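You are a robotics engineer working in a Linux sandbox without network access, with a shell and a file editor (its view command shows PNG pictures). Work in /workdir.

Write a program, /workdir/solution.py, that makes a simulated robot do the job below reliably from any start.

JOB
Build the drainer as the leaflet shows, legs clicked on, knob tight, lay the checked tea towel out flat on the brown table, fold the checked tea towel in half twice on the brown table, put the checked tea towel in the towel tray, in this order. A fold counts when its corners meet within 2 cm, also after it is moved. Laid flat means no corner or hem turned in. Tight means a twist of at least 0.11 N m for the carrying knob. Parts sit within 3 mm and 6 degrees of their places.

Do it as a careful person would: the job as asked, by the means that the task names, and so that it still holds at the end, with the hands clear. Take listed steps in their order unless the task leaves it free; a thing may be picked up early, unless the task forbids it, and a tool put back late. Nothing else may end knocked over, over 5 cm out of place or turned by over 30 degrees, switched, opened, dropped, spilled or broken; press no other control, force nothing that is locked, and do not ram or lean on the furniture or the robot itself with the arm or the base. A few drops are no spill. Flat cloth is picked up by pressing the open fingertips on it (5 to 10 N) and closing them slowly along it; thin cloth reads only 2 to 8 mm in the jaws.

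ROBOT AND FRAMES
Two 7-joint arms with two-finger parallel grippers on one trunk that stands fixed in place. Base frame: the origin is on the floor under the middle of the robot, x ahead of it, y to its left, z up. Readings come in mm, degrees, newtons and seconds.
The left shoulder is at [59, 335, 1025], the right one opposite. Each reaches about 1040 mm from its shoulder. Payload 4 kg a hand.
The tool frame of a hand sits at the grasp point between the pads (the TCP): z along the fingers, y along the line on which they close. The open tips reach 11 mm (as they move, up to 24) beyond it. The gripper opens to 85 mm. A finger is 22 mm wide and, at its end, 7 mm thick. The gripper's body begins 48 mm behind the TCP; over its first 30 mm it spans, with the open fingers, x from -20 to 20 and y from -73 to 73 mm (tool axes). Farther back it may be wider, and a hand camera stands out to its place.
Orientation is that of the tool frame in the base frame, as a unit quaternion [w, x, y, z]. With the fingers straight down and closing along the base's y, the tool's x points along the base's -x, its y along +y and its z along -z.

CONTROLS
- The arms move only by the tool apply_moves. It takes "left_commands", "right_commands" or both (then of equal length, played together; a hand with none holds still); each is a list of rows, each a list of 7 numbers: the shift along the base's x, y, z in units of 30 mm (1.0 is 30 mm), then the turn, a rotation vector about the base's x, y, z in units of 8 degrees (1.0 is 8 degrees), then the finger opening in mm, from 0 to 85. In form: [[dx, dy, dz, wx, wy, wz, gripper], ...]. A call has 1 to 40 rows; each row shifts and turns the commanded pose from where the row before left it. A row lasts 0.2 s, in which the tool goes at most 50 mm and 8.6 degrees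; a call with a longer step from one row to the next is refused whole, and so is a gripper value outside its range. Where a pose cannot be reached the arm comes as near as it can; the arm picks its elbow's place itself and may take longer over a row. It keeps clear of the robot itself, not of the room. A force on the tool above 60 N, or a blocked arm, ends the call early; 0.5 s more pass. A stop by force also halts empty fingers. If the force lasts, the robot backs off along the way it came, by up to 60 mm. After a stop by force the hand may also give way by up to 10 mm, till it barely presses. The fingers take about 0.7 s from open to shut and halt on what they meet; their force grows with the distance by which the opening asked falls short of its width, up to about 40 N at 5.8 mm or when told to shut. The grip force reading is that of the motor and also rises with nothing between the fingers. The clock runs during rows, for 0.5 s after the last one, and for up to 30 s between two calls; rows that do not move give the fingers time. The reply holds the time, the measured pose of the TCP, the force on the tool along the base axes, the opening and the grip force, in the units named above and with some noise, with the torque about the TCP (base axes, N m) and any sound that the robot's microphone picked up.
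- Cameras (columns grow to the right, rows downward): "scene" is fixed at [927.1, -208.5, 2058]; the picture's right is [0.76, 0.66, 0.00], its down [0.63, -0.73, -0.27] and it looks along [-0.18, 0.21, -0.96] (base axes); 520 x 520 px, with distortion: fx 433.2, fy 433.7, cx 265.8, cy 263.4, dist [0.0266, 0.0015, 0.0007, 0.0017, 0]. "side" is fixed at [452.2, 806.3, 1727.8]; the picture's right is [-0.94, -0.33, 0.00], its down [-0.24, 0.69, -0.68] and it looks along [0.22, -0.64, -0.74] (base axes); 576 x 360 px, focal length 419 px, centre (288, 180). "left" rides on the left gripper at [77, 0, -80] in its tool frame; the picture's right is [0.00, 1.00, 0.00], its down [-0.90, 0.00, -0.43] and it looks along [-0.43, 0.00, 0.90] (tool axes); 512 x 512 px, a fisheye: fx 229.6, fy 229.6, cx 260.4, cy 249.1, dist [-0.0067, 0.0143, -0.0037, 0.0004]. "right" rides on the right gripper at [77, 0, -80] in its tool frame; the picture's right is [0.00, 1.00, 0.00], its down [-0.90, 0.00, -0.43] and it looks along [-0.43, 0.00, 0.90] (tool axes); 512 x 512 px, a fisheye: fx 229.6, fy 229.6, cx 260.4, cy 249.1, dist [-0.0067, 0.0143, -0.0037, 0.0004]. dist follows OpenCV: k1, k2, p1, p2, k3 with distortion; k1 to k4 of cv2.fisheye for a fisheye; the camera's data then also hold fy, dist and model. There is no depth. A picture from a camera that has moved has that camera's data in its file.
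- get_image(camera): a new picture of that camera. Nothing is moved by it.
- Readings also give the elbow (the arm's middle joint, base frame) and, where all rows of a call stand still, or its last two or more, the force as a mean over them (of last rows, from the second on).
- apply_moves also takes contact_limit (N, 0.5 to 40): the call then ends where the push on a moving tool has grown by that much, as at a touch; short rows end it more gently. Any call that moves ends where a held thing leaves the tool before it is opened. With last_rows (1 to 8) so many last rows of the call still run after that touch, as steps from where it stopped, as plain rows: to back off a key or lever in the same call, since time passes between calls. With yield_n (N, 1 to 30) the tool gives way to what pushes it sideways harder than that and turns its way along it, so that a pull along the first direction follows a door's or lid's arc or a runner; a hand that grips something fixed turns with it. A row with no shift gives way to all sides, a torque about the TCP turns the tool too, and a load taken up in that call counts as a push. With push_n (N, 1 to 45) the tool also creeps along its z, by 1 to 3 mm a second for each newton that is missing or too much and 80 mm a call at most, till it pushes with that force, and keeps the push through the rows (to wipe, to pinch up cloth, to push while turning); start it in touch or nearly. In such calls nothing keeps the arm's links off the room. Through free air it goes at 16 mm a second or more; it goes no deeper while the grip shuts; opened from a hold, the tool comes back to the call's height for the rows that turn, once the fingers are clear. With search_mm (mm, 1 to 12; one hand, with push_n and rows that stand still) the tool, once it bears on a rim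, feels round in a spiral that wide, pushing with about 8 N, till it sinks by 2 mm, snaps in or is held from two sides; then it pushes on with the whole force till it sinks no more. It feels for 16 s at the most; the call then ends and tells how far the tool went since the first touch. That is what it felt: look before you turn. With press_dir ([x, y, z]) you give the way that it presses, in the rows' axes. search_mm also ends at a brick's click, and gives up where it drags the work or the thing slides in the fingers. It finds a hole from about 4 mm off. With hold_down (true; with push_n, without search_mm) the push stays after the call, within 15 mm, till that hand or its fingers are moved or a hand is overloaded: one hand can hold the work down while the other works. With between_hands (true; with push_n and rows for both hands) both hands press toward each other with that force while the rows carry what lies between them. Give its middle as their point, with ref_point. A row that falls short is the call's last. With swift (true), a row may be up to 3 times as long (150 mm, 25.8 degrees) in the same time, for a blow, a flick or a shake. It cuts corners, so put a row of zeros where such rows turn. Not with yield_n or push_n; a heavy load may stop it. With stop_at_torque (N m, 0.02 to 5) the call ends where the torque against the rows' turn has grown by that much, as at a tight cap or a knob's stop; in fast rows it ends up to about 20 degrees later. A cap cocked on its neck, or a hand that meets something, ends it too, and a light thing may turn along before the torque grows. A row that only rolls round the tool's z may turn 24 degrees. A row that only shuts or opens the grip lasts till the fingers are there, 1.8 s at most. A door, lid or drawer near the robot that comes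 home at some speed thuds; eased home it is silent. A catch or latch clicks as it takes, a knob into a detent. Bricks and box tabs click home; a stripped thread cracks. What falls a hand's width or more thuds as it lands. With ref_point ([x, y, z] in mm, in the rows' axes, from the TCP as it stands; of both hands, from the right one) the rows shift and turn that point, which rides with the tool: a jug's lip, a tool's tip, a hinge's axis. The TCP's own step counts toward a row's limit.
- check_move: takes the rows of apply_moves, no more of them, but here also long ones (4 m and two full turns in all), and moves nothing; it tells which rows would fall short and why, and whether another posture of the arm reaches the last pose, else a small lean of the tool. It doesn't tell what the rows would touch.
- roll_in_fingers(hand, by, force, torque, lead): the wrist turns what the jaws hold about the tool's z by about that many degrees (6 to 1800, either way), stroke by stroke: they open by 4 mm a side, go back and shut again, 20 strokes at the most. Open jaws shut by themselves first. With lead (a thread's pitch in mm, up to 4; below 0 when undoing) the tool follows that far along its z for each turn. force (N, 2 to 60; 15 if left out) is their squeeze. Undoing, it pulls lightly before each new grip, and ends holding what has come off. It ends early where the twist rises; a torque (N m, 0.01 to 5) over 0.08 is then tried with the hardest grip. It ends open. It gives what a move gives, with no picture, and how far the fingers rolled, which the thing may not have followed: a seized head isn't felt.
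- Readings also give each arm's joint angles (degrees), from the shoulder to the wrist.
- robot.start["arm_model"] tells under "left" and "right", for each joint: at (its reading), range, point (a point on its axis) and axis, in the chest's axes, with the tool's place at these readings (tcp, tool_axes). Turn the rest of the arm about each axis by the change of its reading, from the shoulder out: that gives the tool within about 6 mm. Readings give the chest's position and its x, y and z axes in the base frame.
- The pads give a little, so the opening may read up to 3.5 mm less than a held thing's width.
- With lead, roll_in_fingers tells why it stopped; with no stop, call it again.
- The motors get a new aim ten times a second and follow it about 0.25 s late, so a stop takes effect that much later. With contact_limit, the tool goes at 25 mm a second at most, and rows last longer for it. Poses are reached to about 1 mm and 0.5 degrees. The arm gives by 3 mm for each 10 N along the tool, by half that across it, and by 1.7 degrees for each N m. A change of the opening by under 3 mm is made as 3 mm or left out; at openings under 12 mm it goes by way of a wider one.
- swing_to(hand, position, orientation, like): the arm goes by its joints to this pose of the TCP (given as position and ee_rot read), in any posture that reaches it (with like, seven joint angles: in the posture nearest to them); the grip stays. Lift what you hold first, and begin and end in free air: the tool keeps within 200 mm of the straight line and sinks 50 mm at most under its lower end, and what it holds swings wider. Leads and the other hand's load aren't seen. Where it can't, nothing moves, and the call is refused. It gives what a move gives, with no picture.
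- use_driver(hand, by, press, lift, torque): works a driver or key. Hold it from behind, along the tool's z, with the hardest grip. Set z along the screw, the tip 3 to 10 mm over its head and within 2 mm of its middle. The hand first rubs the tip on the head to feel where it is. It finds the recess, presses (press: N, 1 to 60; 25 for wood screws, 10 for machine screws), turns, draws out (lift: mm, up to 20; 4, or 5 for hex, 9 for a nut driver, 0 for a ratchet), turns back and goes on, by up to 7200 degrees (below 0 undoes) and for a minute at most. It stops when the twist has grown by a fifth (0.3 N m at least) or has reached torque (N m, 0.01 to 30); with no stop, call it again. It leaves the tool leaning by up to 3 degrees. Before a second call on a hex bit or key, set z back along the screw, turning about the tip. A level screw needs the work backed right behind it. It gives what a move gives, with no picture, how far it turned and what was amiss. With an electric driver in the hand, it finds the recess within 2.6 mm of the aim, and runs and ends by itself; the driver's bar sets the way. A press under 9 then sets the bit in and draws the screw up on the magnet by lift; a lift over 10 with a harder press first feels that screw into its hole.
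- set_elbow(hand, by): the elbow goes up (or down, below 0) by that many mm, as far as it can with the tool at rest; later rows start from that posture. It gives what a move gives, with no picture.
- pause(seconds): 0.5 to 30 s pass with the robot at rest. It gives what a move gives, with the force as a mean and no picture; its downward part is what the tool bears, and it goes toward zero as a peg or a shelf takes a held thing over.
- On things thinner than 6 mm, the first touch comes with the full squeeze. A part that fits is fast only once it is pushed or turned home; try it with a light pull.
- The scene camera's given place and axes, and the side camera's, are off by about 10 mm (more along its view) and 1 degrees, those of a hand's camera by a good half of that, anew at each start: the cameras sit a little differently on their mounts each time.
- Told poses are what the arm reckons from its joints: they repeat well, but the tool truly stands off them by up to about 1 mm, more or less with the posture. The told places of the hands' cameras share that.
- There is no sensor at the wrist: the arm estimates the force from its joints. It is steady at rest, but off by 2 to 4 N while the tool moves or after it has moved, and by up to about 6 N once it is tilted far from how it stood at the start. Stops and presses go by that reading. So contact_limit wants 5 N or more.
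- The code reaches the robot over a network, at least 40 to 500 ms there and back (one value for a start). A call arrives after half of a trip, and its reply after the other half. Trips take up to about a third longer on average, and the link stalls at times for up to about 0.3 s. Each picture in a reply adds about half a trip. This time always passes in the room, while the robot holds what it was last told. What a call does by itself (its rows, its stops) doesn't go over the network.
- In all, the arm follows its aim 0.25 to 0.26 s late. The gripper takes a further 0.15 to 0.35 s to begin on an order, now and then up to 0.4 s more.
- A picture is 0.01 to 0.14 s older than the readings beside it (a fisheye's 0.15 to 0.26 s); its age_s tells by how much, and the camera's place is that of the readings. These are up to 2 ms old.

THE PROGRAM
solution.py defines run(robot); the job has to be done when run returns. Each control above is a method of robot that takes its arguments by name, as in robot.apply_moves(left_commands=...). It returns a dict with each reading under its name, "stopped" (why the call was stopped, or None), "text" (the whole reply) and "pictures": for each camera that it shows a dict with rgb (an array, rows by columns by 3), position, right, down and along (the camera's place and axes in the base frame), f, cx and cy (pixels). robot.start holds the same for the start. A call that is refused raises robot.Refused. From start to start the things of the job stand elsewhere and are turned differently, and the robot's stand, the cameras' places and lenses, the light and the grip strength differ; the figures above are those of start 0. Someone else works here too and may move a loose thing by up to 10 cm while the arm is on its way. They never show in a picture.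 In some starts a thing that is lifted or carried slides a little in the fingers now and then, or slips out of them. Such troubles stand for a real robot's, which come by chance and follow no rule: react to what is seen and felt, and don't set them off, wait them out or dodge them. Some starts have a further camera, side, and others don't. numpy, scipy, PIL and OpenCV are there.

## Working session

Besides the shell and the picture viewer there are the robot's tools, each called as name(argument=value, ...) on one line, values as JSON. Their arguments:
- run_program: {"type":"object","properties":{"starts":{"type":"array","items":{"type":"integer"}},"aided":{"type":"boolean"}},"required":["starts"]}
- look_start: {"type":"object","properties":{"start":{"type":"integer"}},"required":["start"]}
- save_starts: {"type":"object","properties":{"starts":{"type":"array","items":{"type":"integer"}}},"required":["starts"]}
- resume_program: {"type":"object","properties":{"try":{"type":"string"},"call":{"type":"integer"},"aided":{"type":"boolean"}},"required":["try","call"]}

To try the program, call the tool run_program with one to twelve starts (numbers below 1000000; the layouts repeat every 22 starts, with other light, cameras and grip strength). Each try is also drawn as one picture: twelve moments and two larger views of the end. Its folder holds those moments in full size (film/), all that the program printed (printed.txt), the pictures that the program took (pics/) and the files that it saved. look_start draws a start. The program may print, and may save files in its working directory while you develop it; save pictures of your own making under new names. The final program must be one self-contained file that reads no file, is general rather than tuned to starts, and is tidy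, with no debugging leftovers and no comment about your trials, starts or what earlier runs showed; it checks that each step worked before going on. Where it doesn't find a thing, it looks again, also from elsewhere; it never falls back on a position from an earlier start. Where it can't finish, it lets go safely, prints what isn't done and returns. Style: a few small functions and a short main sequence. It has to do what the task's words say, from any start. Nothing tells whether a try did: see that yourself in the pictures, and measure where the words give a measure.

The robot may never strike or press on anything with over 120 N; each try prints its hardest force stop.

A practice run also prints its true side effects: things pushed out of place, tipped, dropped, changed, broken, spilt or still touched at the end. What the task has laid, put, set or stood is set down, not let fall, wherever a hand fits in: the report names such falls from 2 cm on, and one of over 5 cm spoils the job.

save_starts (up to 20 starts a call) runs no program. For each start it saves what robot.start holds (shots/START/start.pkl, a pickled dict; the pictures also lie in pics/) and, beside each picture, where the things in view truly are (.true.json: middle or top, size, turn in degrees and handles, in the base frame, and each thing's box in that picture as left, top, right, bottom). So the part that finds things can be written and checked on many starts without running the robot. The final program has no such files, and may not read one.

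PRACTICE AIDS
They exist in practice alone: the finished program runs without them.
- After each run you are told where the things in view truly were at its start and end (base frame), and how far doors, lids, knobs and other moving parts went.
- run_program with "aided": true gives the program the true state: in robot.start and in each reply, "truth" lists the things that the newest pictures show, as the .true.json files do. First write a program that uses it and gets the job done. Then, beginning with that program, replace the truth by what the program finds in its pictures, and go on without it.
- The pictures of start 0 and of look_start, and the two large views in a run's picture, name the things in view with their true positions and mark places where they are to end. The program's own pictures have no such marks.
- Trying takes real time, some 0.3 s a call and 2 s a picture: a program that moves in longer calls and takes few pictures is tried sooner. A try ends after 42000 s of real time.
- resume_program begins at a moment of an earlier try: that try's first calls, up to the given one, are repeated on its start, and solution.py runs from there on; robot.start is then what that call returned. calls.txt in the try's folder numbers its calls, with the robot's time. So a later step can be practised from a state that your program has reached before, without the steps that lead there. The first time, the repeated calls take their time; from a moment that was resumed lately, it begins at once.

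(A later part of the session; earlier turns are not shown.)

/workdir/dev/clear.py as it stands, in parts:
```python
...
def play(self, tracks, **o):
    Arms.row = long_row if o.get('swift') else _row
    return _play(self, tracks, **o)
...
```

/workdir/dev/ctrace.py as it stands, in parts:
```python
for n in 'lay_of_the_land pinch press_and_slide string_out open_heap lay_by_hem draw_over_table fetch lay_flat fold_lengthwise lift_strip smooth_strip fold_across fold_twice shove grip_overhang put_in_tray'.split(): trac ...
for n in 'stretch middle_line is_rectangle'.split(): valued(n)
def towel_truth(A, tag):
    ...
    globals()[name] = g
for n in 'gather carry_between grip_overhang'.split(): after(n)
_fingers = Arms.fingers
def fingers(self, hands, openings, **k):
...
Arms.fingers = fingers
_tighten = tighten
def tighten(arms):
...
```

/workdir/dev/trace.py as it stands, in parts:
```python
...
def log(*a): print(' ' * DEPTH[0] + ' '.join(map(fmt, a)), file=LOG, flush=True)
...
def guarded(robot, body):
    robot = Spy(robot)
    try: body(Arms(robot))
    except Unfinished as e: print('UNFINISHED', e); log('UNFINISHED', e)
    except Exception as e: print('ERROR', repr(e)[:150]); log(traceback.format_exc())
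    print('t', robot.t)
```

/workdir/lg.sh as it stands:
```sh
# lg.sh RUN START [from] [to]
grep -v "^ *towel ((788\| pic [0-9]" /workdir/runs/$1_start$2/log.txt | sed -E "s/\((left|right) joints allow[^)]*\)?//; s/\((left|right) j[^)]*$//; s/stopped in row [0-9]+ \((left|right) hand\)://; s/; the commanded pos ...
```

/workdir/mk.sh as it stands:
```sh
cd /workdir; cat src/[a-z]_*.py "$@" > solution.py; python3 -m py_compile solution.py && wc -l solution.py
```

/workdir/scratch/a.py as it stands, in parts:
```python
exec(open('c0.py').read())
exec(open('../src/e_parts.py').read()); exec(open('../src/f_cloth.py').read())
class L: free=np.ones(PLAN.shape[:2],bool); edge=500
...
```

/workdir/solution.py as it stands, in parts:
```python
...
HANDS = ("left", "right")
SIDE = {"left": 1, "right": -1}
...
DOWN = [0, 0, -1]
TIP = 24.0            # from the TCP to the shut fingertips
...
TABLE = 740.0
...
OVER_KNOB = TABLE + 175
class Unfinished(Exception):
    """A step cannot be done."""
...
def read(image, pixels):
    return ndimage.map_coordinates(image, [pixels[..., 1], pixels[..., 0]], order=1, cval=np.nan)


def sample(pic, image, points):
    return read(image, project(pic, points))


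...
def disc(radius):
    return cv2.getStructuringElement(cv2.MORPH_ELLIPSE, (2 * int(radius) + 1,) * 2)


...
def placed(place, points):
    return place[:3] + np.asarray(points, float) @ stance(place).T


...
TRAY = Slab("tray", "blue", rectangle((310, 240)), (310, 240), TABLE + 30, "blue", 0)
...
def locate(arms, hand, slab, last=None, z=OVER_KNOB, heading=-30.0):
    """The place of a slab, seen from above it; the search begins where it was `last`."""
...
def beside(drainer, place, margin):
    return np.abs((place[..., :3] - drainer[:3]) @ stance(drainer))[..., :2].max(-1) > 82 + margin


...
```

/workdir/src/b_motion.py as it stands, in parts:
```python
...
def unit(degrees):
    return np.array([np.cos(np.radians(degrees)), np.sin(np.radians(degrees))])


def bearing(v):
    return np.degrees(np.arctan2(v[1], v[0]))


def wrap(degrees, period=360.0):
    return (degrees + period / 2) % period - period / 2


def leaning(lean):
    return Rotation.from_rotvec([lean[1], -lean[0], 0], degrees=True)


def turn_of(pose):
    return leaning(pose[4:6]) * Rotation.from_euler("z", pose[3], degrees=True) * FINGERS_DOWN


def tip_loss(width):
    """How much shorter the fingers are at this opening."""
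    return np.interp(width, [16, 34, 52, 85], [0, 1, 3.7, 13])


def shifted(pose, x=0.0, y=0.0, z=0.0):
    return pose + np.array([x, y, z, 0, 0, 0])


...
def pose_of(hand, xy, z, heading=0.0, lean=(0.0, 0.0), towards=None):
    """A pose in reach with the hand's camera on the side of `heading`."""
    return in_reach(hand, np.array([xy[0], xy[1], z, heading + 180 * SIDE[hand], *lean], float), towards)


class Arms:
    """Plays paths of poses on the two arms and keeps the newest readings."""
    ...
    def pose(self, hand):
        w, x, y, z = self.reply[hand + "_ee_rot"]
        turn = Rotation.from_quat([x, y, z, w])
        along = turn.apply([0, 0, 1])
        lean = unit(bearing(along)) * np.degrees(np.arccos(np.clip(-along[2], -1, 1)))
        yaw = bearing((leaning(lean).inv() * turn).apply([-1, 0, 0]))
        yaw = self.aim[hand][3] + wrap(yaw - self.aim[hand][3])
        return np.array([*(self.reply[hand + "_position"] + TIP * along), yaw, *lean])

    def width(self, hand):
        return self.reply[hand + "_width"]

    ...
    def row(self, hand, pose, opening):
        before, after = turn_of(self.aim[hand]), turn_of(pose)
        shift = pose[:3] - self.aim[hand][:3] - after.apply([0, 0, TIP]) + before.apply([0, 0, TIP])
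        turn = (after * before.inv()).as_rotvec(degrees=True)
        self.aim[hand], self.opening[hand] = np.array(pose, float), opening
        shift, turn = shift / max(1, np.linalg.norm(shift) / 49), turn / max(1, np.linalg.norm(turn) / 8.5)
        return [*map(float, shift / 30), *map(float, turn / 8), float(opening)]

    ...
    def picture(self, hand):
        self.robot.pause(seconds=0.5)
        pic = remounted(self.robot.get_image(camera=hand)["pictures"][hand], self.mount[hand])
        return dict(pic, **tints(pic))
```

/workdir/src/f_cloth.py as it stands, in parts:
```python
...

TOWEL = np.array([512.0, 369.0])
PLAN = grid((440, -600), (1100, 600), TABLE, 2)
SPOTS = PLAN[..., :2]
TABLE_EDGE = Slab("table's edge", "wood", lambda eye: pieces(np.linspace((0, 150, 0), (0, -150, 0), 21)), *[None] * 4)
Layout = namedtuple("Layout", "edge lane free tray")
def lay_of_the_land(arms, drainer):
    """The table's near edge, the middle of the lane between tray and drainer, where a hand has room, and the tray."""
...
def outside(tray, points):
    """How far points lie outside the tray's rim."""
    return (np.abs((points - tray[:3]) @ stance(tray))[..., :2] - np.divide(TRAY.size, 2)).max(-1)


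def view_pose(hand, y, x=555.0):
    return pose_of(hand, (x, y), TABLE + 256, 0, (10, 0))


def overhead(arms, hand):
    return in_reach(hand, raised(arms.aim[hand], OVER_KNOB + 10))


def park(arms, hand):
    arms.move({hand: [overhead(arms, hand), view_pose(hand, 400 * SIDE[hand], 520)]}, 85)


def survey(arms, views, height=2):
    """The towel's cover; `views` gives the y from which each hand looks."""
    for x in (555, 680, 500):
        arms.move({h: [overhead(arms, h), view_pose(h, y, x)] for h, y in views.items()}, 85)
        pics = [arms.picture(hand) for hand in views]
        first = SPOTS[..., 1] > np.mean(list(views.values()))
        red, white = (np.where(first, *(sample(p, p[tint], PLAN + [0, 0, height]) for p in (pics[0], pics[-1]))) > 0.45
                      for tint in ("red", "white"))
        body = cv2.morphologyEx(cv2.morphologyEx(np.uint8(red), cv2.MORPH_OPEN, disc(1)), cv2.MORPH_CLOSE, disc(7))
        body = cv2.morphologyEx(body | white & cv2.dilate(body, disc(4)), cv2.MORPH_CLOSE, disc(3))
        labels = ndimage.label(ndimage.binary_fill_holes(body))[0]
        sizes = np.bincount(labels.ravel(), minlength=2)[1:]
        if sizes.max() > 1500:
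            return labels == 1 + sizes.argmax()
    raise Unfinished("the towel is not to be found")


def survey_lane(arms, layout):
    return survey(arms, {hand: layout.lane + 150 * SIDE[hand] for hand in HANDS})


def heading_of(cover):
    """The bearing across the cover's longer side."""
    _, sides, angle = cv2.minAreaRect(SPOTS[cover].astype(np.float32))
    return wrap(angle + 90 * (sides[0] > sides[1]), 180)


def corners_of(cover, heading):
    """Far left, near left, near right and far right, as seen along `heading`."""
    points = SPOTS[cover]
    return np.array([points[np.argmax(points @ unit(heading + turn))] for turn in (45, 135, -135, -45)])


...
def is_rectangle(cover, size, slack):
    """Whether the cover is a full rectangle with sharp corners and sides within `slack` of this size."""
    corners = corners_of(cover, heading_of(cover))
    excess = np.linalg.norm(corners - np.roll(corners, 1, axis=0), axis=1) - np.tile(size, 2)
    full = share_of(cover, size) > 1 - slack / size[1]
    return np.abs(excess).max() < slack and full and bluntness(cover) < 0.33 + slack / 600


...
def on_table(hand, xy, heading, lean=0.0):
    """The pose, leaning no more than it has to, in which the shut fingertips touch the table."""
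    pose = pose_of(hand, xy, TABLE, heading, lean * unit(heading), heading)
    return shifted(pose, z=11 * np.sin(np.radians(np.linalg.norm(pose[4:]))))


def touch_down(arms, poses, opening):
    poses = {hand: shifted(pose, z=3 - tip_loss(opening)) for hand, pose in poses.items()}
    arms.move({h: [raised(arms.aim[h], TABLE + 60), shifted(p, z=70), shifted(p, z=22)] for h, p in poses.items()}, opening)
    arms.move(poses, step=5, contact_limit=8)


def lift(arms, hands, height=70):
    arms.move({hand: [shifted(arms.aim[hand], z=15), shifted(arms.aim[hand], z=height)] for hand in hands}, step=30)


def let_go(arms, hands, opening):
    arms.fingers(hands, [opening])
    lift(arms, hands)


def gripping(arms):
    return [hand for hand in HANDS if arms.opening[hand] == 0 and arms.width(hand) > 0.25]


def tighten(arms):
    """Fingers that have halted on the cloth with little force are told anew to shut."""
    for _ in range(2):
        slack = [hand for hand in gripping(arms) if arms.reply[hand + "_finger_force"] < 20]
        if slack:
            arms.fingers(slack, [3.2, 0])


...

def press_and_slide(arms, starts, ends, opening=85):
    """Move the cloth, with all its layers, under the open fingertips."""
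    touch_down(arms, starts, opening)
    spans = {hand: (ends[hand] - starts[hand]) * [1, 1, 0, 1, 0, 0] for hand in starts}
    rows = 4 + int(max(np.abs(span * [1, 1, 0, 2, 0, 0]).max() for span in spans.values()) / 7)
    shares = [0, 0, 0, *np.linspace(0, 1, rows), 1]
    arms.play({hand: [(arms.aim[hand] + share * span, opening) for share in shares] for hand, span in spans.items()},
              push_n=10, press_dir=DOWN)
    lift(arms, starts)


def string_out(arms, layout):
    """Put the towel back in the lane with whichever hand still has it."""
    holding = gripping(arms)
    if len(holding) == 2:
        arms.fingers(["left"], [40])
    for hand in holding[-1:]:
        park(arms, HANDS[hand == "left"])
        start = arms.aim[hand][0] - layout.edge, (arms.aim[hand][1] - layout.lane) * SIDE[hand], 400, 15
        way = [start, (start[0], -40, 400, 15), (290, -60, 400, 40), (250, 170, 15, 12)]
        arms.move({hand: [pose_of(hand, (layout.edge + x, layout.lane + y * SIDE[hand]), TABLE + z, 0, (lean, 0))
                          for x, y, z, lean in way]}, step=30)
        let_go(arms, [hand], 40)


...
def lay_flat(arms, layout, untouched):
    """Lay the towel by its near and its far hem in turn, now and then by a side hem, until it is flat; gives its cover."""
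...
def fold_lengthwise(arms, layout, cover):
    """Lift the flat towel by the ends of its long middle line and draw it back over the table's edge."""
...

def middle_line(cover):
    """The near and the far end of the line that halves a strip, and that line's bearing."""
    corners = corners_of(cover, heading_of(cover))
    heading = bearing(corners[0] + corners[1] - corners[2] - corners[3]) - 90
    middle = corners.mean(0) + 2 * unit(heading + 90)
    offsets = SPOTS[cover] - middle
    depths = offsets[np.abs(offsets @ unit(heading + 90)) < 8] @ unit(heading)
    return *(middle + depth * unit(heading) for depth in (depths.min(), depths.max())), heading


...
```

```bash
cd /workdir && cp -r src src_022 && python3 - <<'P'
import re
p='src/b_motion.py'; s=open(p).read()
s=s.replace('''def tip_loss(width):''','''def posed(tip, turn, rough_yaw):
    """The pose with this turn; its yaw is the one within half a turn of `rough_yaw`."""
    along = turn.apply([0, 0, 1])
    lean = unit(bearing(along)) * np.degrees(np.arccos(np.clip(-along[2], -1, 1)))
    yaw = bearing((leaning(lean).inv() * turn).apply([-1, 0, 0]))
    return np.array([*tip, rough_yaw + wrap(yaw - rough_yaw), *lean])


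def tip_loss(width):''')
a=s.index("        along = turn.apply([0, 0, 1])\n        lean = unit"); b=s.index("    def width")
s=s[:a]+'''        return posed(self.reply[hand + "_position"] + turn.apply([0, 0, TIP]), turn, self.aim[hand][3])

'''+s[b:]
open(p,'w').write(s)

p='src/f_cloth.py'; s=open(p).read()
a=s.index("def survey(arms"); b=s.index("def survey_lane")
s=s[:a]+'''def cover_seen(arms, hands, y, height):
    """The towel's cover as the first hand sees it left of `y`, and the last one right of it."""
    pics = [arms.picture(hand) for hand in hands]
    red, white = (np.where(SPOTS[..., 1] > y, *(sample(p, p[tint], PLAN + [0, 0, height]) for p in (pics[0], pics[-1]))) > 0.45
                  for tint in ("red", "white"))
    body = cv2.morphologyEx(cv2.morphologyEx(np.uint8(red), cv2.MORPH_OPEN, disc(1)), cv2.MORPH_CLOSE, disc(7))
    body = cv2.morphologyEx(body | white & cv2.dilate(body, disc(4)), cv2.MORPH_CLOSE, disc(3))
    labels = ndimage.label(ndimage.binary_fill_holes(body))[0]
    return labels == 1 + np.bincount(labels.ravel(), minlength=2)[1:].argmax()


def survey(arms, views, height=2):
    """The towel's cover; `views` gives the y from which each hand looks."""
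    for x in (555, 680, 500):
        arms.move({h: [overhead(arms, h), view_pose(h, y, x)] for h, y in views.items()}, 85)
        cover = cover_seen(arms, views, np.mean(list(views.values())), height)
        if cover.sum() > 1500:
            return cover
    raise Unfinished("the towel is not to be found")


'''+s[b:]
a=s.index("def press_and_slide"); b=s.index("def string_out")
s=s[:a]+'''def press_and_slide(arms, paths, opening):
    """Move the cloth, with all its layers, under the fingertips; the paths have one pose per row."""
    touch_down(arms, {hand: path[0] for hand, path in paths.items()}, opening)
    arms.play({hand: [(arms.aim[hand] + pose - path[0], opening) for pose in [path[0]] * 2 + [*path, path[-1]]]
               for hand, path in paths.items()}, push_n=10, press_dir=DOWN)
    lift(arms, paths)


'''+s[b:]
a=s.index("def middle_line")
s=s[:a]+'''def turn_strip(arms, layout, cover):
    """Swing the strip a quarter round under the shut fingertips, so that its left end comes to the table's edge."""
    heading = heading_of(cover)
    start, goal = corners_of(cover, heading).mean(0), np.array([layout.edge + TOWEL[0] / 2 + 12, layout.lane])
    paths = {hand: [pose_of(hand, start + (goal - start) * np.sin(share * np.pi / 2) + out * unit((heading - 90) * (1 - share)),
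                            TABLE + 9, facing + 90 * share - 45, lean * unit(facing)) for share in np.linspace(0, 1, 37)]
             for hand, out, lean, facing in (("left", -180, 25, -30), ("right", 165, 42, 20))}
    press_and_slide(arms, paths, 0.0)


def near_hem(cover):
    """The middle of the cover's near end with the bearing across that end, and half its width."""
    left, right = corners_of(cover, wrap(heading_of(cover), 90))[1:3]
    return np.r_[(left + right) / 2, bearing(left - right) - 90], np.linalg.norm(left - right) / 2


def jut_out(arms, layout, height):
    """Slide the folded towel until its near end juts squarely over the table's edge; gives that end."""
    goal = np.array([layout.edge - BITE - 8, layout.lane, 0])
    park(arms, "left")
    for left in range(3, -1, -1):
        hem, half = near_hem(survey(arms, {"right": layout.lane - 30}, height))
        if not left or np.all(np.abs(hem - goal) < (7, 25, 4)):
            return hem, half
        way = np.linspace(hem, goal, min(36, 4 + int(np.abs((hem - goal) * (1, 1, 2)).max() / 7)))
        press_and_slide(arms, {"right": [shifted(on_table("right", h[:2] + 62 * unit(h[2]), h[2]), z=height) for h in way]}, 85)


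def end_grip(hand, hem, half, ahead, z, pitch):
    """The pose of a hand that comes from the side and behind, with its jaws on the two faces of a hem."""
    tip = placed(np.r_[hem[:2], TABLE, hem[2], 0, 0], [ahead, SIDE[hand] * half, z])
    turn = Rotation.from_euler("ZYZ", [hem[2], pitch, -45 * SIDE[hand]], degrees=True)
    return posed(tip, turn * turn_of([0, 0, 0, 90 * SIDE[hand], 90, 0]), 70 * SIDE[hand])


def carry_end(arms, hem, half, way, step=30):
    """Take the held end along rows of distance ahead of `hem`, height and pitch; False if a hand has lost it."""
    arms.move({hand: [end_grip(hand, hem, half, *row) for row in way] for hand in HANDS}, step=step)
    tighten(arms)
    return len(gripping(arms)) == 2


def take_end(arms, layout, height):
    """Take the folded towel by both near corners, with all its layers, and lift them; gives half the span of the hands."""
    hem, half = jut_out(arms, layout, height)
    hem, half = np.array([layout.edge - 8, hem[1], 0]), half - 27
    way = [(half + 110, -12, 220, 45), (half + 70, -12, 60, 15), (half + 70, -12, -8, 15), (half, 0, -8, 15)]
    arms.move({hand: [end_grip(hand, hem, *row) for row in way] for hand in HANDS}, 70)
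    arms.play({hand: [(end_grip(hand, hem, half, 0, min(height, 34 - 0.6 * w), 15), w) for w in (60, 50, 40, 25, 10, 0, 0)]
               for hand in HANDS})
    tighten(arms)
    return half if carry_end(arms, hem, half, [(0, 50, 20), (0, 280, 40)]) else None


def lay_end(arms, hem, half, z):
    """Lay the held end down on `hem` and let go."""
    if not carry_end(arms, hem, half, [(BITE + 30, z + 30, 70), (BITE, z, 65)], 12):
        return False
    let_go(arms, HANDS, 26)
    return True


def fold_across(arms, layout):
    """Hang the strip up by one end, draw its lower half on to the table and lay the held end back on the other."""
    half, edge = take_end(arms, layout, 4), np.array([layout.edge, layout.lane, 0])
    if not (half and carry_end(arms, edge, half, [(-45, 525, 50), (-45, 400, 50)])):
        return False
    if not carry_end(arms, edge, half, [(0, 290, 55), (150, 250, 55), (356, 250, 55), (270, 250, 60), (160, 140, 75)], 25):
        return False
    cover = cover_seen(arms, HANDS[::-1], layout.lane, 3) & (SPOTS[..., 0] < layout.edge + 115)
    return cover.sum() > 500 and lay_end(arms, near_hem(cover)[0], half, 15)


def fold_twice(arms, layout, cover, slack):
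    """Fold the flat towel in half twice; False if a fold does not come out even."""
    fold_lengthwise(arms, layout, cover)
    cover = survey_lane(arms, layout)
    if not is_rectangle(cover, TOWEL / [1, 2], slack):
        return False
    turn_strip(arms, layout, cover)
    if not fold_across(arms, layout):
        return False
    park(arms, "left")
    return is_rectangle(survey(arms, {"right": layout.lane - 30}, 6), TOWEL / 2, slack)


# ---------------------------------------------------------------- putting the towel away

def put_in_tray(arms, layout):
    """Hang the folded towel over the tray's far end and lay it in; False if it does not come to lie there."""
    tray = locate(arms, "right", TRAY, layout.tray, OVER_KNOB + 60, 45.0)
    hem = np.r_[placed(tray, [-TOWEL[0] / 4, 0, 0])[:2], tray[3]]
    half = take_end(arms, layout, 6)
    if not (half and carry_end(arms, hem, half, [(120, 310, 25), (228, 300, 15)])):
        return False
    if not (carry_end(arms, hem, half, [(225, 240, 15), (180, 180, 25)], 20) and lay_end(arms, hem, half, 20)):
        return False
    park(arms, "left")
    return outside(tray, PLAN[survey(arms, {"right": tray[1]}, 10)]).max() < 5


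def finish_towel(arms, drainer):
    layout = lay_of_the_land(arms, drainer)
    for attempt in range(4):
        cover = lay_flat(arms, layout, attempt == 0)
        if fold_twice(arms, layout, cover, 17 + 2 * attempt) and put_in_tray(arms, layout):
            return
        string_out(arms, layout)
    raise Unfinished("the towel does not come to lie evenly folded in the tray")
'''
s=s.replace('''TOWEL = np.array([512.0, 369.0])
''','''TOWEL = np.array([512.0, 369.0])
BITE = 20.0   # how far the fingertips reach in from a hem that is held by its faces
''')
open(p,'w').write(s)

p='dev/ctrace.py'; s=open(p).read()
s=s.replace("lift_strip smooth_strip fold_across fold_twice shove grip_overhang put_in_tray","turn_strip jut_out take_end lay_end fold_across fold_twice put_in_tray").replace("stretch middle_line is_rectangle","stretch near_hem is_rectangle").replace(" press_and_slide","")
s=s.replace("gather carry_between grip_overhang","gather carry_between carry_end")
a=s.index("_fingers = Arms"); b=s.index("_tighten = tighten"); s=s[:a]+s[b:]
open(p,'w').write(s)
P
cat > dev/exp9.py <<'P'
_move = Arms.move
def move(self, *a, **k):
    r = _move(self, *a, **k); log('   joints', *(np.int32(self.reply[h + '_joint angles']).tolist() for h in HANDS)); return r
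Arms.move = move
_tt = towel_truth
def towel_truth(A, tag):
    r = _tt(A, tag)
    if tag == 'carry_end':
        try: A.robot.get_image(camera='side')
        except Exception: pass
    return r
def run(robot):
    def body(arms):
        arms.mount['left'] = np.array([-6.5,2.1,4.7,-0.4,-0.9,0]); arms.mount['right'] = np.array([-1.2,1.2,-9.1,-0.1,-0.1,0.1])
        drainer = np.array([608.1,363.1,756,9.8,0,0]); tray = np.array([695.4,-420.1,770,0.1,0,0])
        free = beside(drainer, PLAN, 68) & (np.abs(outside(tray, PLAN)) > 30)
        layout = Layout(495.7, -15.7, free & (SPOTS[..., 0] > 495.7 + 12) & (SPOTS[..., 0] < 895), tray)
        cover = survey_lane(arms, layout)
        turn_strip(arms, layout, cover)
        if not fold_across(arms, layout): return
        park(arms, "left")
        print(is_rectangle(survey(arms, {"right": layout.lane - 30}, 6), TOWEL / 2, 17))
        print(put_in_tray(arms, layout))
    guarded(robot, body)
P
sh mk.sh dev/trace.py dev/clear.py dev/ctrace.py dev/exp9.py
cat > scratch/tc2.py <<'P'
import sys; sys.path[:0]=['/workdir','/workdir/dev']
import solution as S, fake, numpy as np, json, pickle, cv2
class F(fake.Fake):
    def apply_moves(s,**k):
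        st=super().apply_moves(**k); st['text']=''; st['stopped']=None
        for h in S.HANDS: st[h+'_finger_force']=35
        return st
    def pause(s,**k): s.st['time']+=1; return s.st
    def get_image(s,camera): return dict(pictures={camera:s.start['pictures'].get(camera)},truth=[],stopped=None,text='')
def rect(c,size,h):
    d=S.SPOTS-c; return (np.abs(d@S.unit(h))<size[0]/2)&(np.abs(d@S.unit(h+90))<size[1]/2)
seq=[rect((625,-20),(186,512),0),rect((765,-20),(512,186),3),rect((724,-16),(512,186),0),rect((770,-16),(512,186),2),rect((650,-20),(258,186),2),rect((650,-20),(258,186),2),rect((596,-16),(258,186),0),rect((695,-420),(258,186),0)]
S.cover_seen=lambda *a: seq.pop(0)
S.locate=lambda *a:np.array([695,-420,770,0,0,0.])
S.run(F(int(sys.argv[1])))
P
cd scratch && python3 tc2.py 0 && grep -v joints log.txt | cut -c1-150 | tail -70; ls /workdir/runs/022_start146/pics | head -8; grep -n "^12[0-5]" /workdir/runs/022_start146/calls.txt | cut -c1-150
```

```text
1360 solution.py
  far left [462. 166. 930.] 240 t 38.6
  far left [461. 156. 888.] 221 t 38.6
  far left [460. 146. 846.] 225 t 38.6
  far left [459. 136. 804.] 251 t 38.6
  far right [ 462. -198.  930.] 249 t 38.6
  far right [ 461. -188.  888.] 229 t 38.6
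  far right [ 460. -178.  846.] 231 t 38.6
  far right [ 459. -168.  804.] 255 t 38.6
  far left [472.  66. 825.] 246 t 46.4
  far left [472.  66. 855.] 235 t 46.4
  far left [473.  66. 884.] 229 t 46.4
  far left [473.  66. 913.] 231 t 46.4
  far left [473.  66. 943.] 239 t 46.4
  far left [474.  66. 972.] 252 t 46.4
  far right [472. -98. 796.] 259 t 46.4
  far right [472. -98. 825.] 242 t 46.4
  far right [472. -98. 855.] 230 t 46.4
  far right [473. -98. 884.] 225 t 46.4
  far right [473. -98. 913.] 226 t 46.4
  far right [473. -98. 943.] 234 t 46.4
  far right [474. -98. 972.] 248 t 46.4
True
  far left [462. 166. 930.] 240 t 88.4
  far left [461. 156. 888.] 221 t 88.4
  far left [460. 146. 846.] 225 t 88.4
  far left [459. 136. 804.] 251 t 88.4
  far right [ 462. -198.  930.] 249 t 88.4
  far right [ 461. -188.  888.] 229 t 88.4
  far right [ 460. -178.  846.] 231 t 88.4
  far right [ 459. -168.  804.] 255 t 88.4
  far left [472.  66. 825.] 246 t 96.2
  far left [472.  66. 855.] 235 t 96.2
  far left [473.  66. 884.] 229 t 96.2
  far left [473.  66. 913.] 231 t 96.2
  far left [473.  66. 943.] 239 t 96.2
  far left [474.  66. 972.] 252 t 96.2
  far right [472. -98. 796.] 259 t 96.2
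  far right [472. -98. 825.] 242 t 96.2
  far right [472. -98. 855.] 230 t 96.2
  far right [473. -98. 884.] 225 t 96.2
  far right [473. -98. 913.] 226 t 96.2
  far right [473. -98. 943.] 234 t 96.2
  far right [474. -98. 972.] 248 t 96.2
True
t 122.40000000000002
#46 71s l [515.8,400.0,1019.6] w 85.0/35 F [0.0,0.0,0.0]   
#47 75s r [550.8,-45.7,1019.6] w 85.0/35 F [0.0,0.0,0.0]   
SURVEY 4 pic 25 head -88.00 ((782,-108),(774,76),(518,68),(526,-116)) sides (256,184,256,184) area 0.254 blunt 0.29 ymax 76.00
#48 pic 26 scene
#49 pic 27 left
#50 pic 28 right
= is_rectangle True
> put_in_tray   
 > take_end   6 
  > jut_out   6 
   #51 76s l [515.8,400.0,1019.6] w 85.0/35 F [0.0,0.0,0.0]   
   #52 77s r [550.8,-45.7,1019.6] w 85.0/35 F [0.0,0.0,0.0]   
   SURVEY 5 pic 28 head -88.00 ((782,-108),(774,76),(518,68),(526,-116)) sides (256,184,256,184) area 0.254 blunt 0.29 ymax 76.00
   #53 pic 29 scene
   #54 pic 30 left
   #55 pic 31 right
   = near_hem ([522.0,-24.0,2.5],92.09)
   #56 80s r [583.9,-21.3,782.0] w 85.0/35 F [0.0,0.0,0.0]   
   #57 82s r [583.9,-21.3,760.0] w 85.0/35 F [0.0,0.0,0.0] {contact_limit:8}  
   #58 85s r [529.7,-15.7,760.0] w 85.0/35 F [0.0,0.0,0.0] {push_n:10,press_dir:(0,0,-1)}  
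   #59 87s r [529.7,-15.7,830.0] w 85.0/35 F [0.0,0.0,0.0]   
   #60 88s r [550.8,-45.7,1019.6] w 85.0/35 F [0.0,0.0,0.0]   
   SURVEY 6 pic 31 head -90.00 ((724,-108),(724,76),(468,76),(468,-108)) sides (256,184,256,184) area 0.254 blunt 0.27 ymax 76.00
   #61 pic 32 scene
   #62 pic 33 left
   #63 pic 34 right
   = near_hem ([468.0,-16.0,0.0],92.00)
  < jut_out ([468.0,-16.0,0.0],92.00)
  #64 94s l [471.3,66.0,736.4] w 70.0/35 F [0.0,0.0,0.0]   
  #64 94s r [471.3,-98.0,736.4] w 70.0/35 F [0.0,0.0,0.0]   
  #65 96s l [471.3,66.0,750.4] w 2.0/35 F [0.0,0.0,0.0]   
  #65 96s r [471.3,-98.0,750.4] w 2.0/35 F [0.0,0.0,0.0]   
  #66 99s l [474.7,66.0,1030.9] w 2.0/35 F [0.0,0.0,0.0]   
  #66 99s r [474.7,-98.0,1030.9] w 2.0/35 F [0.0,0.0,0.0]   
  #67 pic 35 scene
  #68 pic 36 left
  #69 pic 37 right
  #70 pic 38 side
 < take_end 65.00
 #71 104s l [778.6,-338.0,1044.4] w 2.0/35 F [0.0,0.0,0.0]   
 #71 104s r [778.6,-502.0,1044.4] w 2.0/35 F [0.0,0.0,0.0]   
 #72 pic 39 scene
 #73 pic 40 left
 #74 pic 41 right
 #75 pic 42 side
 #76 106s l [731.6,-338.0,927.2] w 2.0/35 F [0.0,0.0,0.0]   
 #76 106s r [731.6,-502.0,927.2] w 2.0/35 F [0.0,0.0,0.0]   
 #77 pic 43 scene
 #78 pic 44 left
 #79 pic 45 right
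 #80 pic 46 side
 > lay_end  [567.0,-420.0,0.0] 65.00 20 
  #81 111s l [579.8,-338.0,775.4] w 2.0/35 F [0.0,0.0,0.0]   
  #81 111s r [579.8,-502.0,775.4] w 2.0/35 F [0.0,0.0,0.0]   
  #82 pic 47 scene
  #83 pic 48 left
  #84 pic 49 right
  #85 pic 50 side
  #86 112s l [579.8,-338.0,775.4] w 26.0/35 F [0.0,0.0,0.0]   
  #86 112s r [579.8,-502.0,775.4] w 26.0/35 F [0.0,0.0,0.0]   
  #87 113s l [579.8,-338.0,845.4] w 26.0/35 F [0.0,0.0,0.0]   
  #87 113s r [579.8,-502.0,845.4] w 26.0/35 F [0.0,0.0,0.0]   
 < lay_end True
 #88 118s l [515.8,400.0,1019.6] w 85.0/35 F [0.0,0.0,0.0]   
 #89 122s r [550.8,-420.0,1019.6] w 85.0/35 F [0.0,0.0,0.0]   
 SURVEY 7 pic 50 head -90.00 ((822,-512),(822,-328),(568,-328),(568,-512)) sides (254,184,254,184) area 0.252 blunt 0.27 ymax -328.00
 #90 pic 51 scene
 #91 pic 52 left
 #92 pic 53 right
< put_in_tray True
000_left.json
000_left.png
000_right.json
000_right.png
000_scene.json
000_scene.png
000_side.json
000_side.png
120:120 217.2 s get_image
121:121 218.4 s pause
122:122 218.5 s get_image
123:123 218.8 s get_image
124:124 220.2 s apply_moves
125:125 223.6 s apply_moves
```

```bash
cd /workdir && python3 - <<'P'
p='src/f_cloth.py'; s=open(p).read()
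s=s.replace("way = [(half + 110, -12, 220, 45), (half + 70, -12, 60, 15), (half + 70, -12, -8, 15), (half, 0, -8, 15)]","way = [(half + 90, 40, 190, 60), (half + 80, 0, 70, 45), (half + 70, -14, -8, 15), (half, 0, -8, 15)]")
s=s.replace("[(0, 50, 20), (0, 280, 40)]","[(2, 25, 30), (20, 110, 50), (20, 280, 50)]")
open(p,'w').write(s)
P
sh mk.sh dev/trace.py dev/clear.py dev/ctrace.py dev/exp9.py; cd scratch && python3 tc2.py 0
```

```text
1360 solution.py
  far left [471. 144. 801.] 259 t 38.6
  far left [466. 141. 779.] 261 t 38.6
True
  far left [471. 144. 801.] 259 t 88.6
  far left [466. 141. 779.] 261 t 88.6
True
t 122.60000000000002
```

resume_program(try="022_start146", call=123, aided=true)

```text
start 146: the program ran to its end; ended at 297 s after 45 calls; force stops 0; side effects: cd leg on the floor; cd cup on the floor; cd leg on the floor; cd cup on the floor; cd leg on the floor; cd leg on the floor; picture: runs/023_start146/film.png
truly, at the start (base frame, mm): drainer base middle [608.0, 363.0, 754.0], turned -80.0 degrees; hole plate middle [816.0, 372.0, 755.0], turned -90.0 degrees; cutlery cup middle [722.0, 223.0, 789.0], turned -89.0 degrees; cutlery cup middle [707.0, 136.0, 789.0], turned -73.0 degrees; cutlery cup middle [687.0, 25.0, 789.0], turned -70.0 degrees; cutlery cup middle [683.0, -106.0, 789.0], turned -94.0 degrees; marker ring middle [617.0, -59.0, 744.0], turned -113.0 degrees; drainer leg middle [594.0, 210.0, 773.0], turned -68.0 degrees; drainer leg middle [540.0, 233.0, 773.0], turned -60.0 degrees; drainer leg middle [655.0, 239.0, 773.0], turned -88.0 degrees; drainer leg middle [579.0, 43.0, 773.0], turned -126.0 degrees; carrying knob middle [612.0, 95.0, 773.0], turned -74.0 degrees; checked tea towel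 middle [820.0, -42.0, 759.0], its own corners [[788.0, -34.0, 741.0], [814.0, -189.0, 741.0], [760.0, 1.0, 767.0], [782.0, 147.0, 746.0]], 17% lying open; brown table top [810.0, -10.0, 740.0], turned -90.0 degrees; towel tray top [695.0, -420.0, 744.0], turned -90.0 degrees; towel tray middle [695.0, -420.0, 755.0], turned -90.0 degrees
truly, at the end (base frame, mm): drainer base middle [608.0, 363.0, 754.0], turned -80.0 degrees; hole plate middle [816.0, 372.0, 755.0], turned -90.0 degrees; cutlery cup middle [272.0, 120.0, 26.0], turned 176.0 degrees; cutlery cup middle [613.0, -417.0, 26.0], turned -89.0 degrees; cutlery cup middle [153.0, 133.0, 72.0], turned 160.0 degrees; cutlery cup middle [147.0, 289.0, 26.0], turned 19.0 degrees; marker ring middle [534.0, -287.0, 4.0], turned -129.0 degrees; drainer leg middle [401.0, 26.0, 8.0], turned 172.0 degrees; drainer leg middle [435.0, 63.0, 8.0], turned -168.0 degrees; drainer leg middle [579.0, -25.0, 8.0], turned 109.0 degrees; drainer leg middle [487.0, -355.0, 8.0], turned 5.0 degrees; carrying knob middle [431.0, 108.0, 33.0], turned -107.0 degrees; checked tea towel middle [701.0, -21.0, 738.0], its own corners [[484.0, -97.0, 691.0], [953.0, -109.0, 741.0], [950.0, -112.0, 750.0], [479.0, -101.0, 692.0]], 47% lying open; brown table top [810.0, -10.0, 740.0], turned -90.0 degrees; towel tray top [695.0, -420.0, 744.0], turned -90.0 degrees; towel tray middle [695.0, -420.0, 755.0], turned -90.0 degrees
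t 296.6
```

```bash
cd /workdir; sh lg.sh 023 146 | cut -c1-230; ls runs/023_start146 runs/023_start146/pics | head -90 | tr '\n' ' '
```

```text
#1 220s l [550.6,133.6,1019.4] w 84.7/0 F [-0.4,0.3,-1.3]
#1 220s r [550.4,-165.4,1019.8] w 85.1/0 F [0.3,0.6,0.9]
   joints (51,28,44,81,-18,68,-7) (50,27,46,84,-19,67,-2)
TRUE survey ((533,238,741),(534,-276,741),(531,-274,749),(530,237,743)) top 751 open 0.5 gaps (514,512,8,3,513,511)
> turn_strip   <198000>
 #7 227s l [613.7,167.5,795.5] w 0.0/28 F [0.8,-0.5,0.1]
 #7 227s r [607.8,-187.5,792.7] w 0.0/27 F [-0.5,-1,0.8]
    joints (9,41,-3,105,-29,10,91) (-19,55,-44,122,-33,-37,14)
 #8 229s l [613.9,166.5,774.3] w 0.0/28 F [-0.1,-1.3,-0.2] {contact_limit:8}
 #8 229s r [607.5,-188.3,769.5] w 0.0/26 F [-0.1,-1.1,-0.1] {contact_limit:8}
    joints (8,44,-6,105,-29,7,92) (-19,59,-44,122,-31,-40,14)
 #9 238s l [578.3,-9.3,767.2] w 0.0/28 F [2.1,2,7.9] {push_n:10,press_dir:(0,0,-1)}
 #9 238s r [916.8,-21.8,766.7] w 0.0/27 F [-2.5,-4.6,14.9] {push_n:10,press_dir:(0,0,-1)}
 #10 239s l [575.1,-10.8,830.4] w 0.0/28 F [1.1,0.1,-0.4]
 #10 239s r [913.5,-21.4,823.6] w 0.0/27 F [-0.1,-0.5,1.2]
    joints (56,44,36,98,-56,27,-2) (21,72,7,35,-12,30,51)
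> fold_across
 > take_end   4
  > jut_out   4
   #11 242s l [515.2,400.2,1020] w 85.1/0 F [-0.3,-0.1,-0.6]
      joints (30,20,56,95,-23,65,31) (21,72,7,35,-12,30,51)
   #12 246s r [551.4,-45.6,1019.3] w 84.7/0 F [0.2,0.4,0]
      joints (30,20,56,95,-23,64,30) (50,32,30,71,-12,70,-21)
   TRUE survey ((513,-105,741),(1023,-111,741),(1020,-114,750),(514,-108,743)) top 750 open 0.51 gaps (510,507,9,3,509,506)
   = near_hem ([514,-19,0],87.00)
   #16 250s r [575.6,-19,780.6] w 84.7/0 F [-0.7,1.1,0]
      joints (30,20,56,95,-23,64,30) (42,56,23,70,-22,58,-16)
   #17 252s r [575.7,-18.6,758.8] w 84.7/0 F [-0.1,1,1.8] {contact_limit:8}
      joints (30,20,56,95,-23,64,30) (42,57,22,70,-23,56,-16)
   #18 255s r [532.9,-14.5,752.5] w 86.1/2 F [3.8,-0.1,8.9] {push_n:10,press_dir:(0,0,-1)}
   #19 257s r [530.1,-15.5,815.7] w 84.7/0 F [0,0.6,-0.5]
      joints (30,20,56,95,-23,64,30) (46,48,23,78,-21,56,-18)
   #20 259s r [550.2,-45.9,1019.8] w 84.7/0 F [-0.1,1.3,0]
      joints (30,20,56,95,-23,64,30) (49,31,29,72,-11,70,-22)
   TRUE survey ((473,-100,731),(984,-106,741),(981,-109,750),(471,-104,738)) top 750 open 0.51 gaps (511,508,9,8,513,510)
   = near_hem ([482,-17,1.2],93.02)
   #24 263s r [544.2,-15.5,779.5] w 84.7/0 F [1,0.3,0.7]
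      joints (30,20,56,95,-23,64,30) (44,52,21,77,-21,53,-16)
   #25 265s r [544.2,-15,758.2] w 84.7/0 F [0,0.8,1.2] {contact_limit:8}
      joints (30,20,56,95,-23,64,30) (43,54,20,77,-21,51,-16)
   #26 267s r [533.8,-15.1,752.8] w 85.7/2 F [3.9,1.1,10.1] {push_n:10,press_dir:(0,0,-1)}
   #27 269s r [529.7,-15.6,817.1] w 84.7/0 F [0.4,0.5,-1.1]
      joints (30,20,56,95,-23,64,30) (45,48,22,78,-19,56,-19)
   #28 270s r [550.7,-45.7,1019.6] w 84.7/0 F [0.5,-0.3,0]
      joints (30,20,56,95,-23,64,30) (48,31,28,71,-11,70,-22)
   TRUE survey ((480,-99,711),(973,-109,741),(970,-112,750),(474,-102,715)) top 750 open 0.5 gaps (494,491,9,7,499,497)
   = near_hem ([492,-16,0],94.00)
   #32 274s r [554,-16.4,779.5] w 84.7/0 F [1.1,0.3,1.2]
      joints (30,20,56,95,-23,64,30) (43,53,21,75,-20,54,-17)
   #33 276s r [554,-16.9,757.3] w 84.7/0 F [-0.3,-0.1,0.8] {contact_limit:8}
      joints (30,20,56,95,-23,64,30) (42,55,20,75,-21,52,-17)
   #34 278s r [533.8,-15.2,752.7] w 85.7/2 F [3.3,-0.7,9] {push_n:10,press_dir:(0,0,-1)}
   #35 280s r [529.4,-16,817.2] w 84.7/0 F [0.5,-0.2,1.5]
      joints (30,20,56,95,-23,64,30) (45,48,21,78,-19,56,-19)
   #36 282s r [551.2,-45.9,1017.6] w 84.7/0 F [0.4,0.4,1.4]
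      joints (30,20,56,95,-23,64,30) (48,31,27,72,-10,70,-22)
   TRUE survey ((484,-97,691),(953,-109,741),(950,-112,750),(479,-101,692)) top 750 open 0.47 gaps (471,469,9,6,476,474)
   = near_hem ([490,-11,-1.3],89.02)
  < jut_out ([490,-11,-1.3],89.02)
  #40 291s l [476.6,150.1,823.9] w 70.5/0 F [0.8,-0.1,1.4]   the arm was blocked (upper arm on something outside)
  #40 291s r [476.9,-170.3,821.1] w 69.9/0 F [0.7,0.8,-0.2]   the arm was blocked (upper arm on something outside)
     joints (-53,88,-72,139,-22,-35,169) (-55,80,-63,138,-4,-25,150)
  #41 293s l [477.2,143.5,813.4] w 49.6/0 F [0.2,-2.2,0.4]   the arm was blocked (upper arm on something outside)
  #41 293s r [477.5,-159.6,811.7] w 49.6/0 F [1.1,0.4,-0.8]   the arm was blocked (upper arm on something outside)
  #42 296s l [477.2,143.5,813.5] w 0.0/28 F [0.2,-2.2,0.4]
  #42 296s r [477.4,-159.6,811.7] w 0.0/28 F [1.3,0.5,-0.8]
  TIGHTEN {left:(49.60,0.10),right:(49.60,0.10)} {left:(0.00,27.90),right:(0.00,28.30)}
  #43 297s l [476.9,131.5,804.6] w 0.0/28 F [0.8,0.3,0.4]   the arm was blocked (upper arm on something outside)
  #43 297s r [476.4,-143.6,803.2] w 0.0/28 F [0.5,1.8,-0.5]   the arm was blocked (upper arm on something outside)
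     joints (-49,92,-66,140,-8,-42,165) (-51,87,-60,139,4,-35,150)
  TRUE carry_end ((484,-97,691),(953,-109,741),(950,-112,750),(479,-101,692)) top 750 open 0.47 gaps (471,469,9,6,476,474)
< fold_across False
runs/023_start146: calls.txt cover01.npz cover02.npz cover03.npz cover04.npz cover05.npz film film.png log.txt pics printed.txt solution.py truth001.json truth002.json truth003.json truth004.json truth005.json truth006.json truth007.json truth008.json truth009.json truth010.json truth011.json truth012.json truth013.json  runs/023_start146/pics: 152_scene.json 152_scene.png 155_left.json 155_left.png 157_right.json 157_right.png 158_scene.json 158_scene.png 167_right.json 167_right.png 168_scene.json 168_scene.png 175_right.json 175_right.png 176_scene.json 176_scene.png 183_right.json 183_right.png 184_scene.json 184_scene.png 191_right.json 191_right.png 192_scene.json 192_scene.png 197_scene.json 197_scene.png 198_side.json 198_side.png 
```

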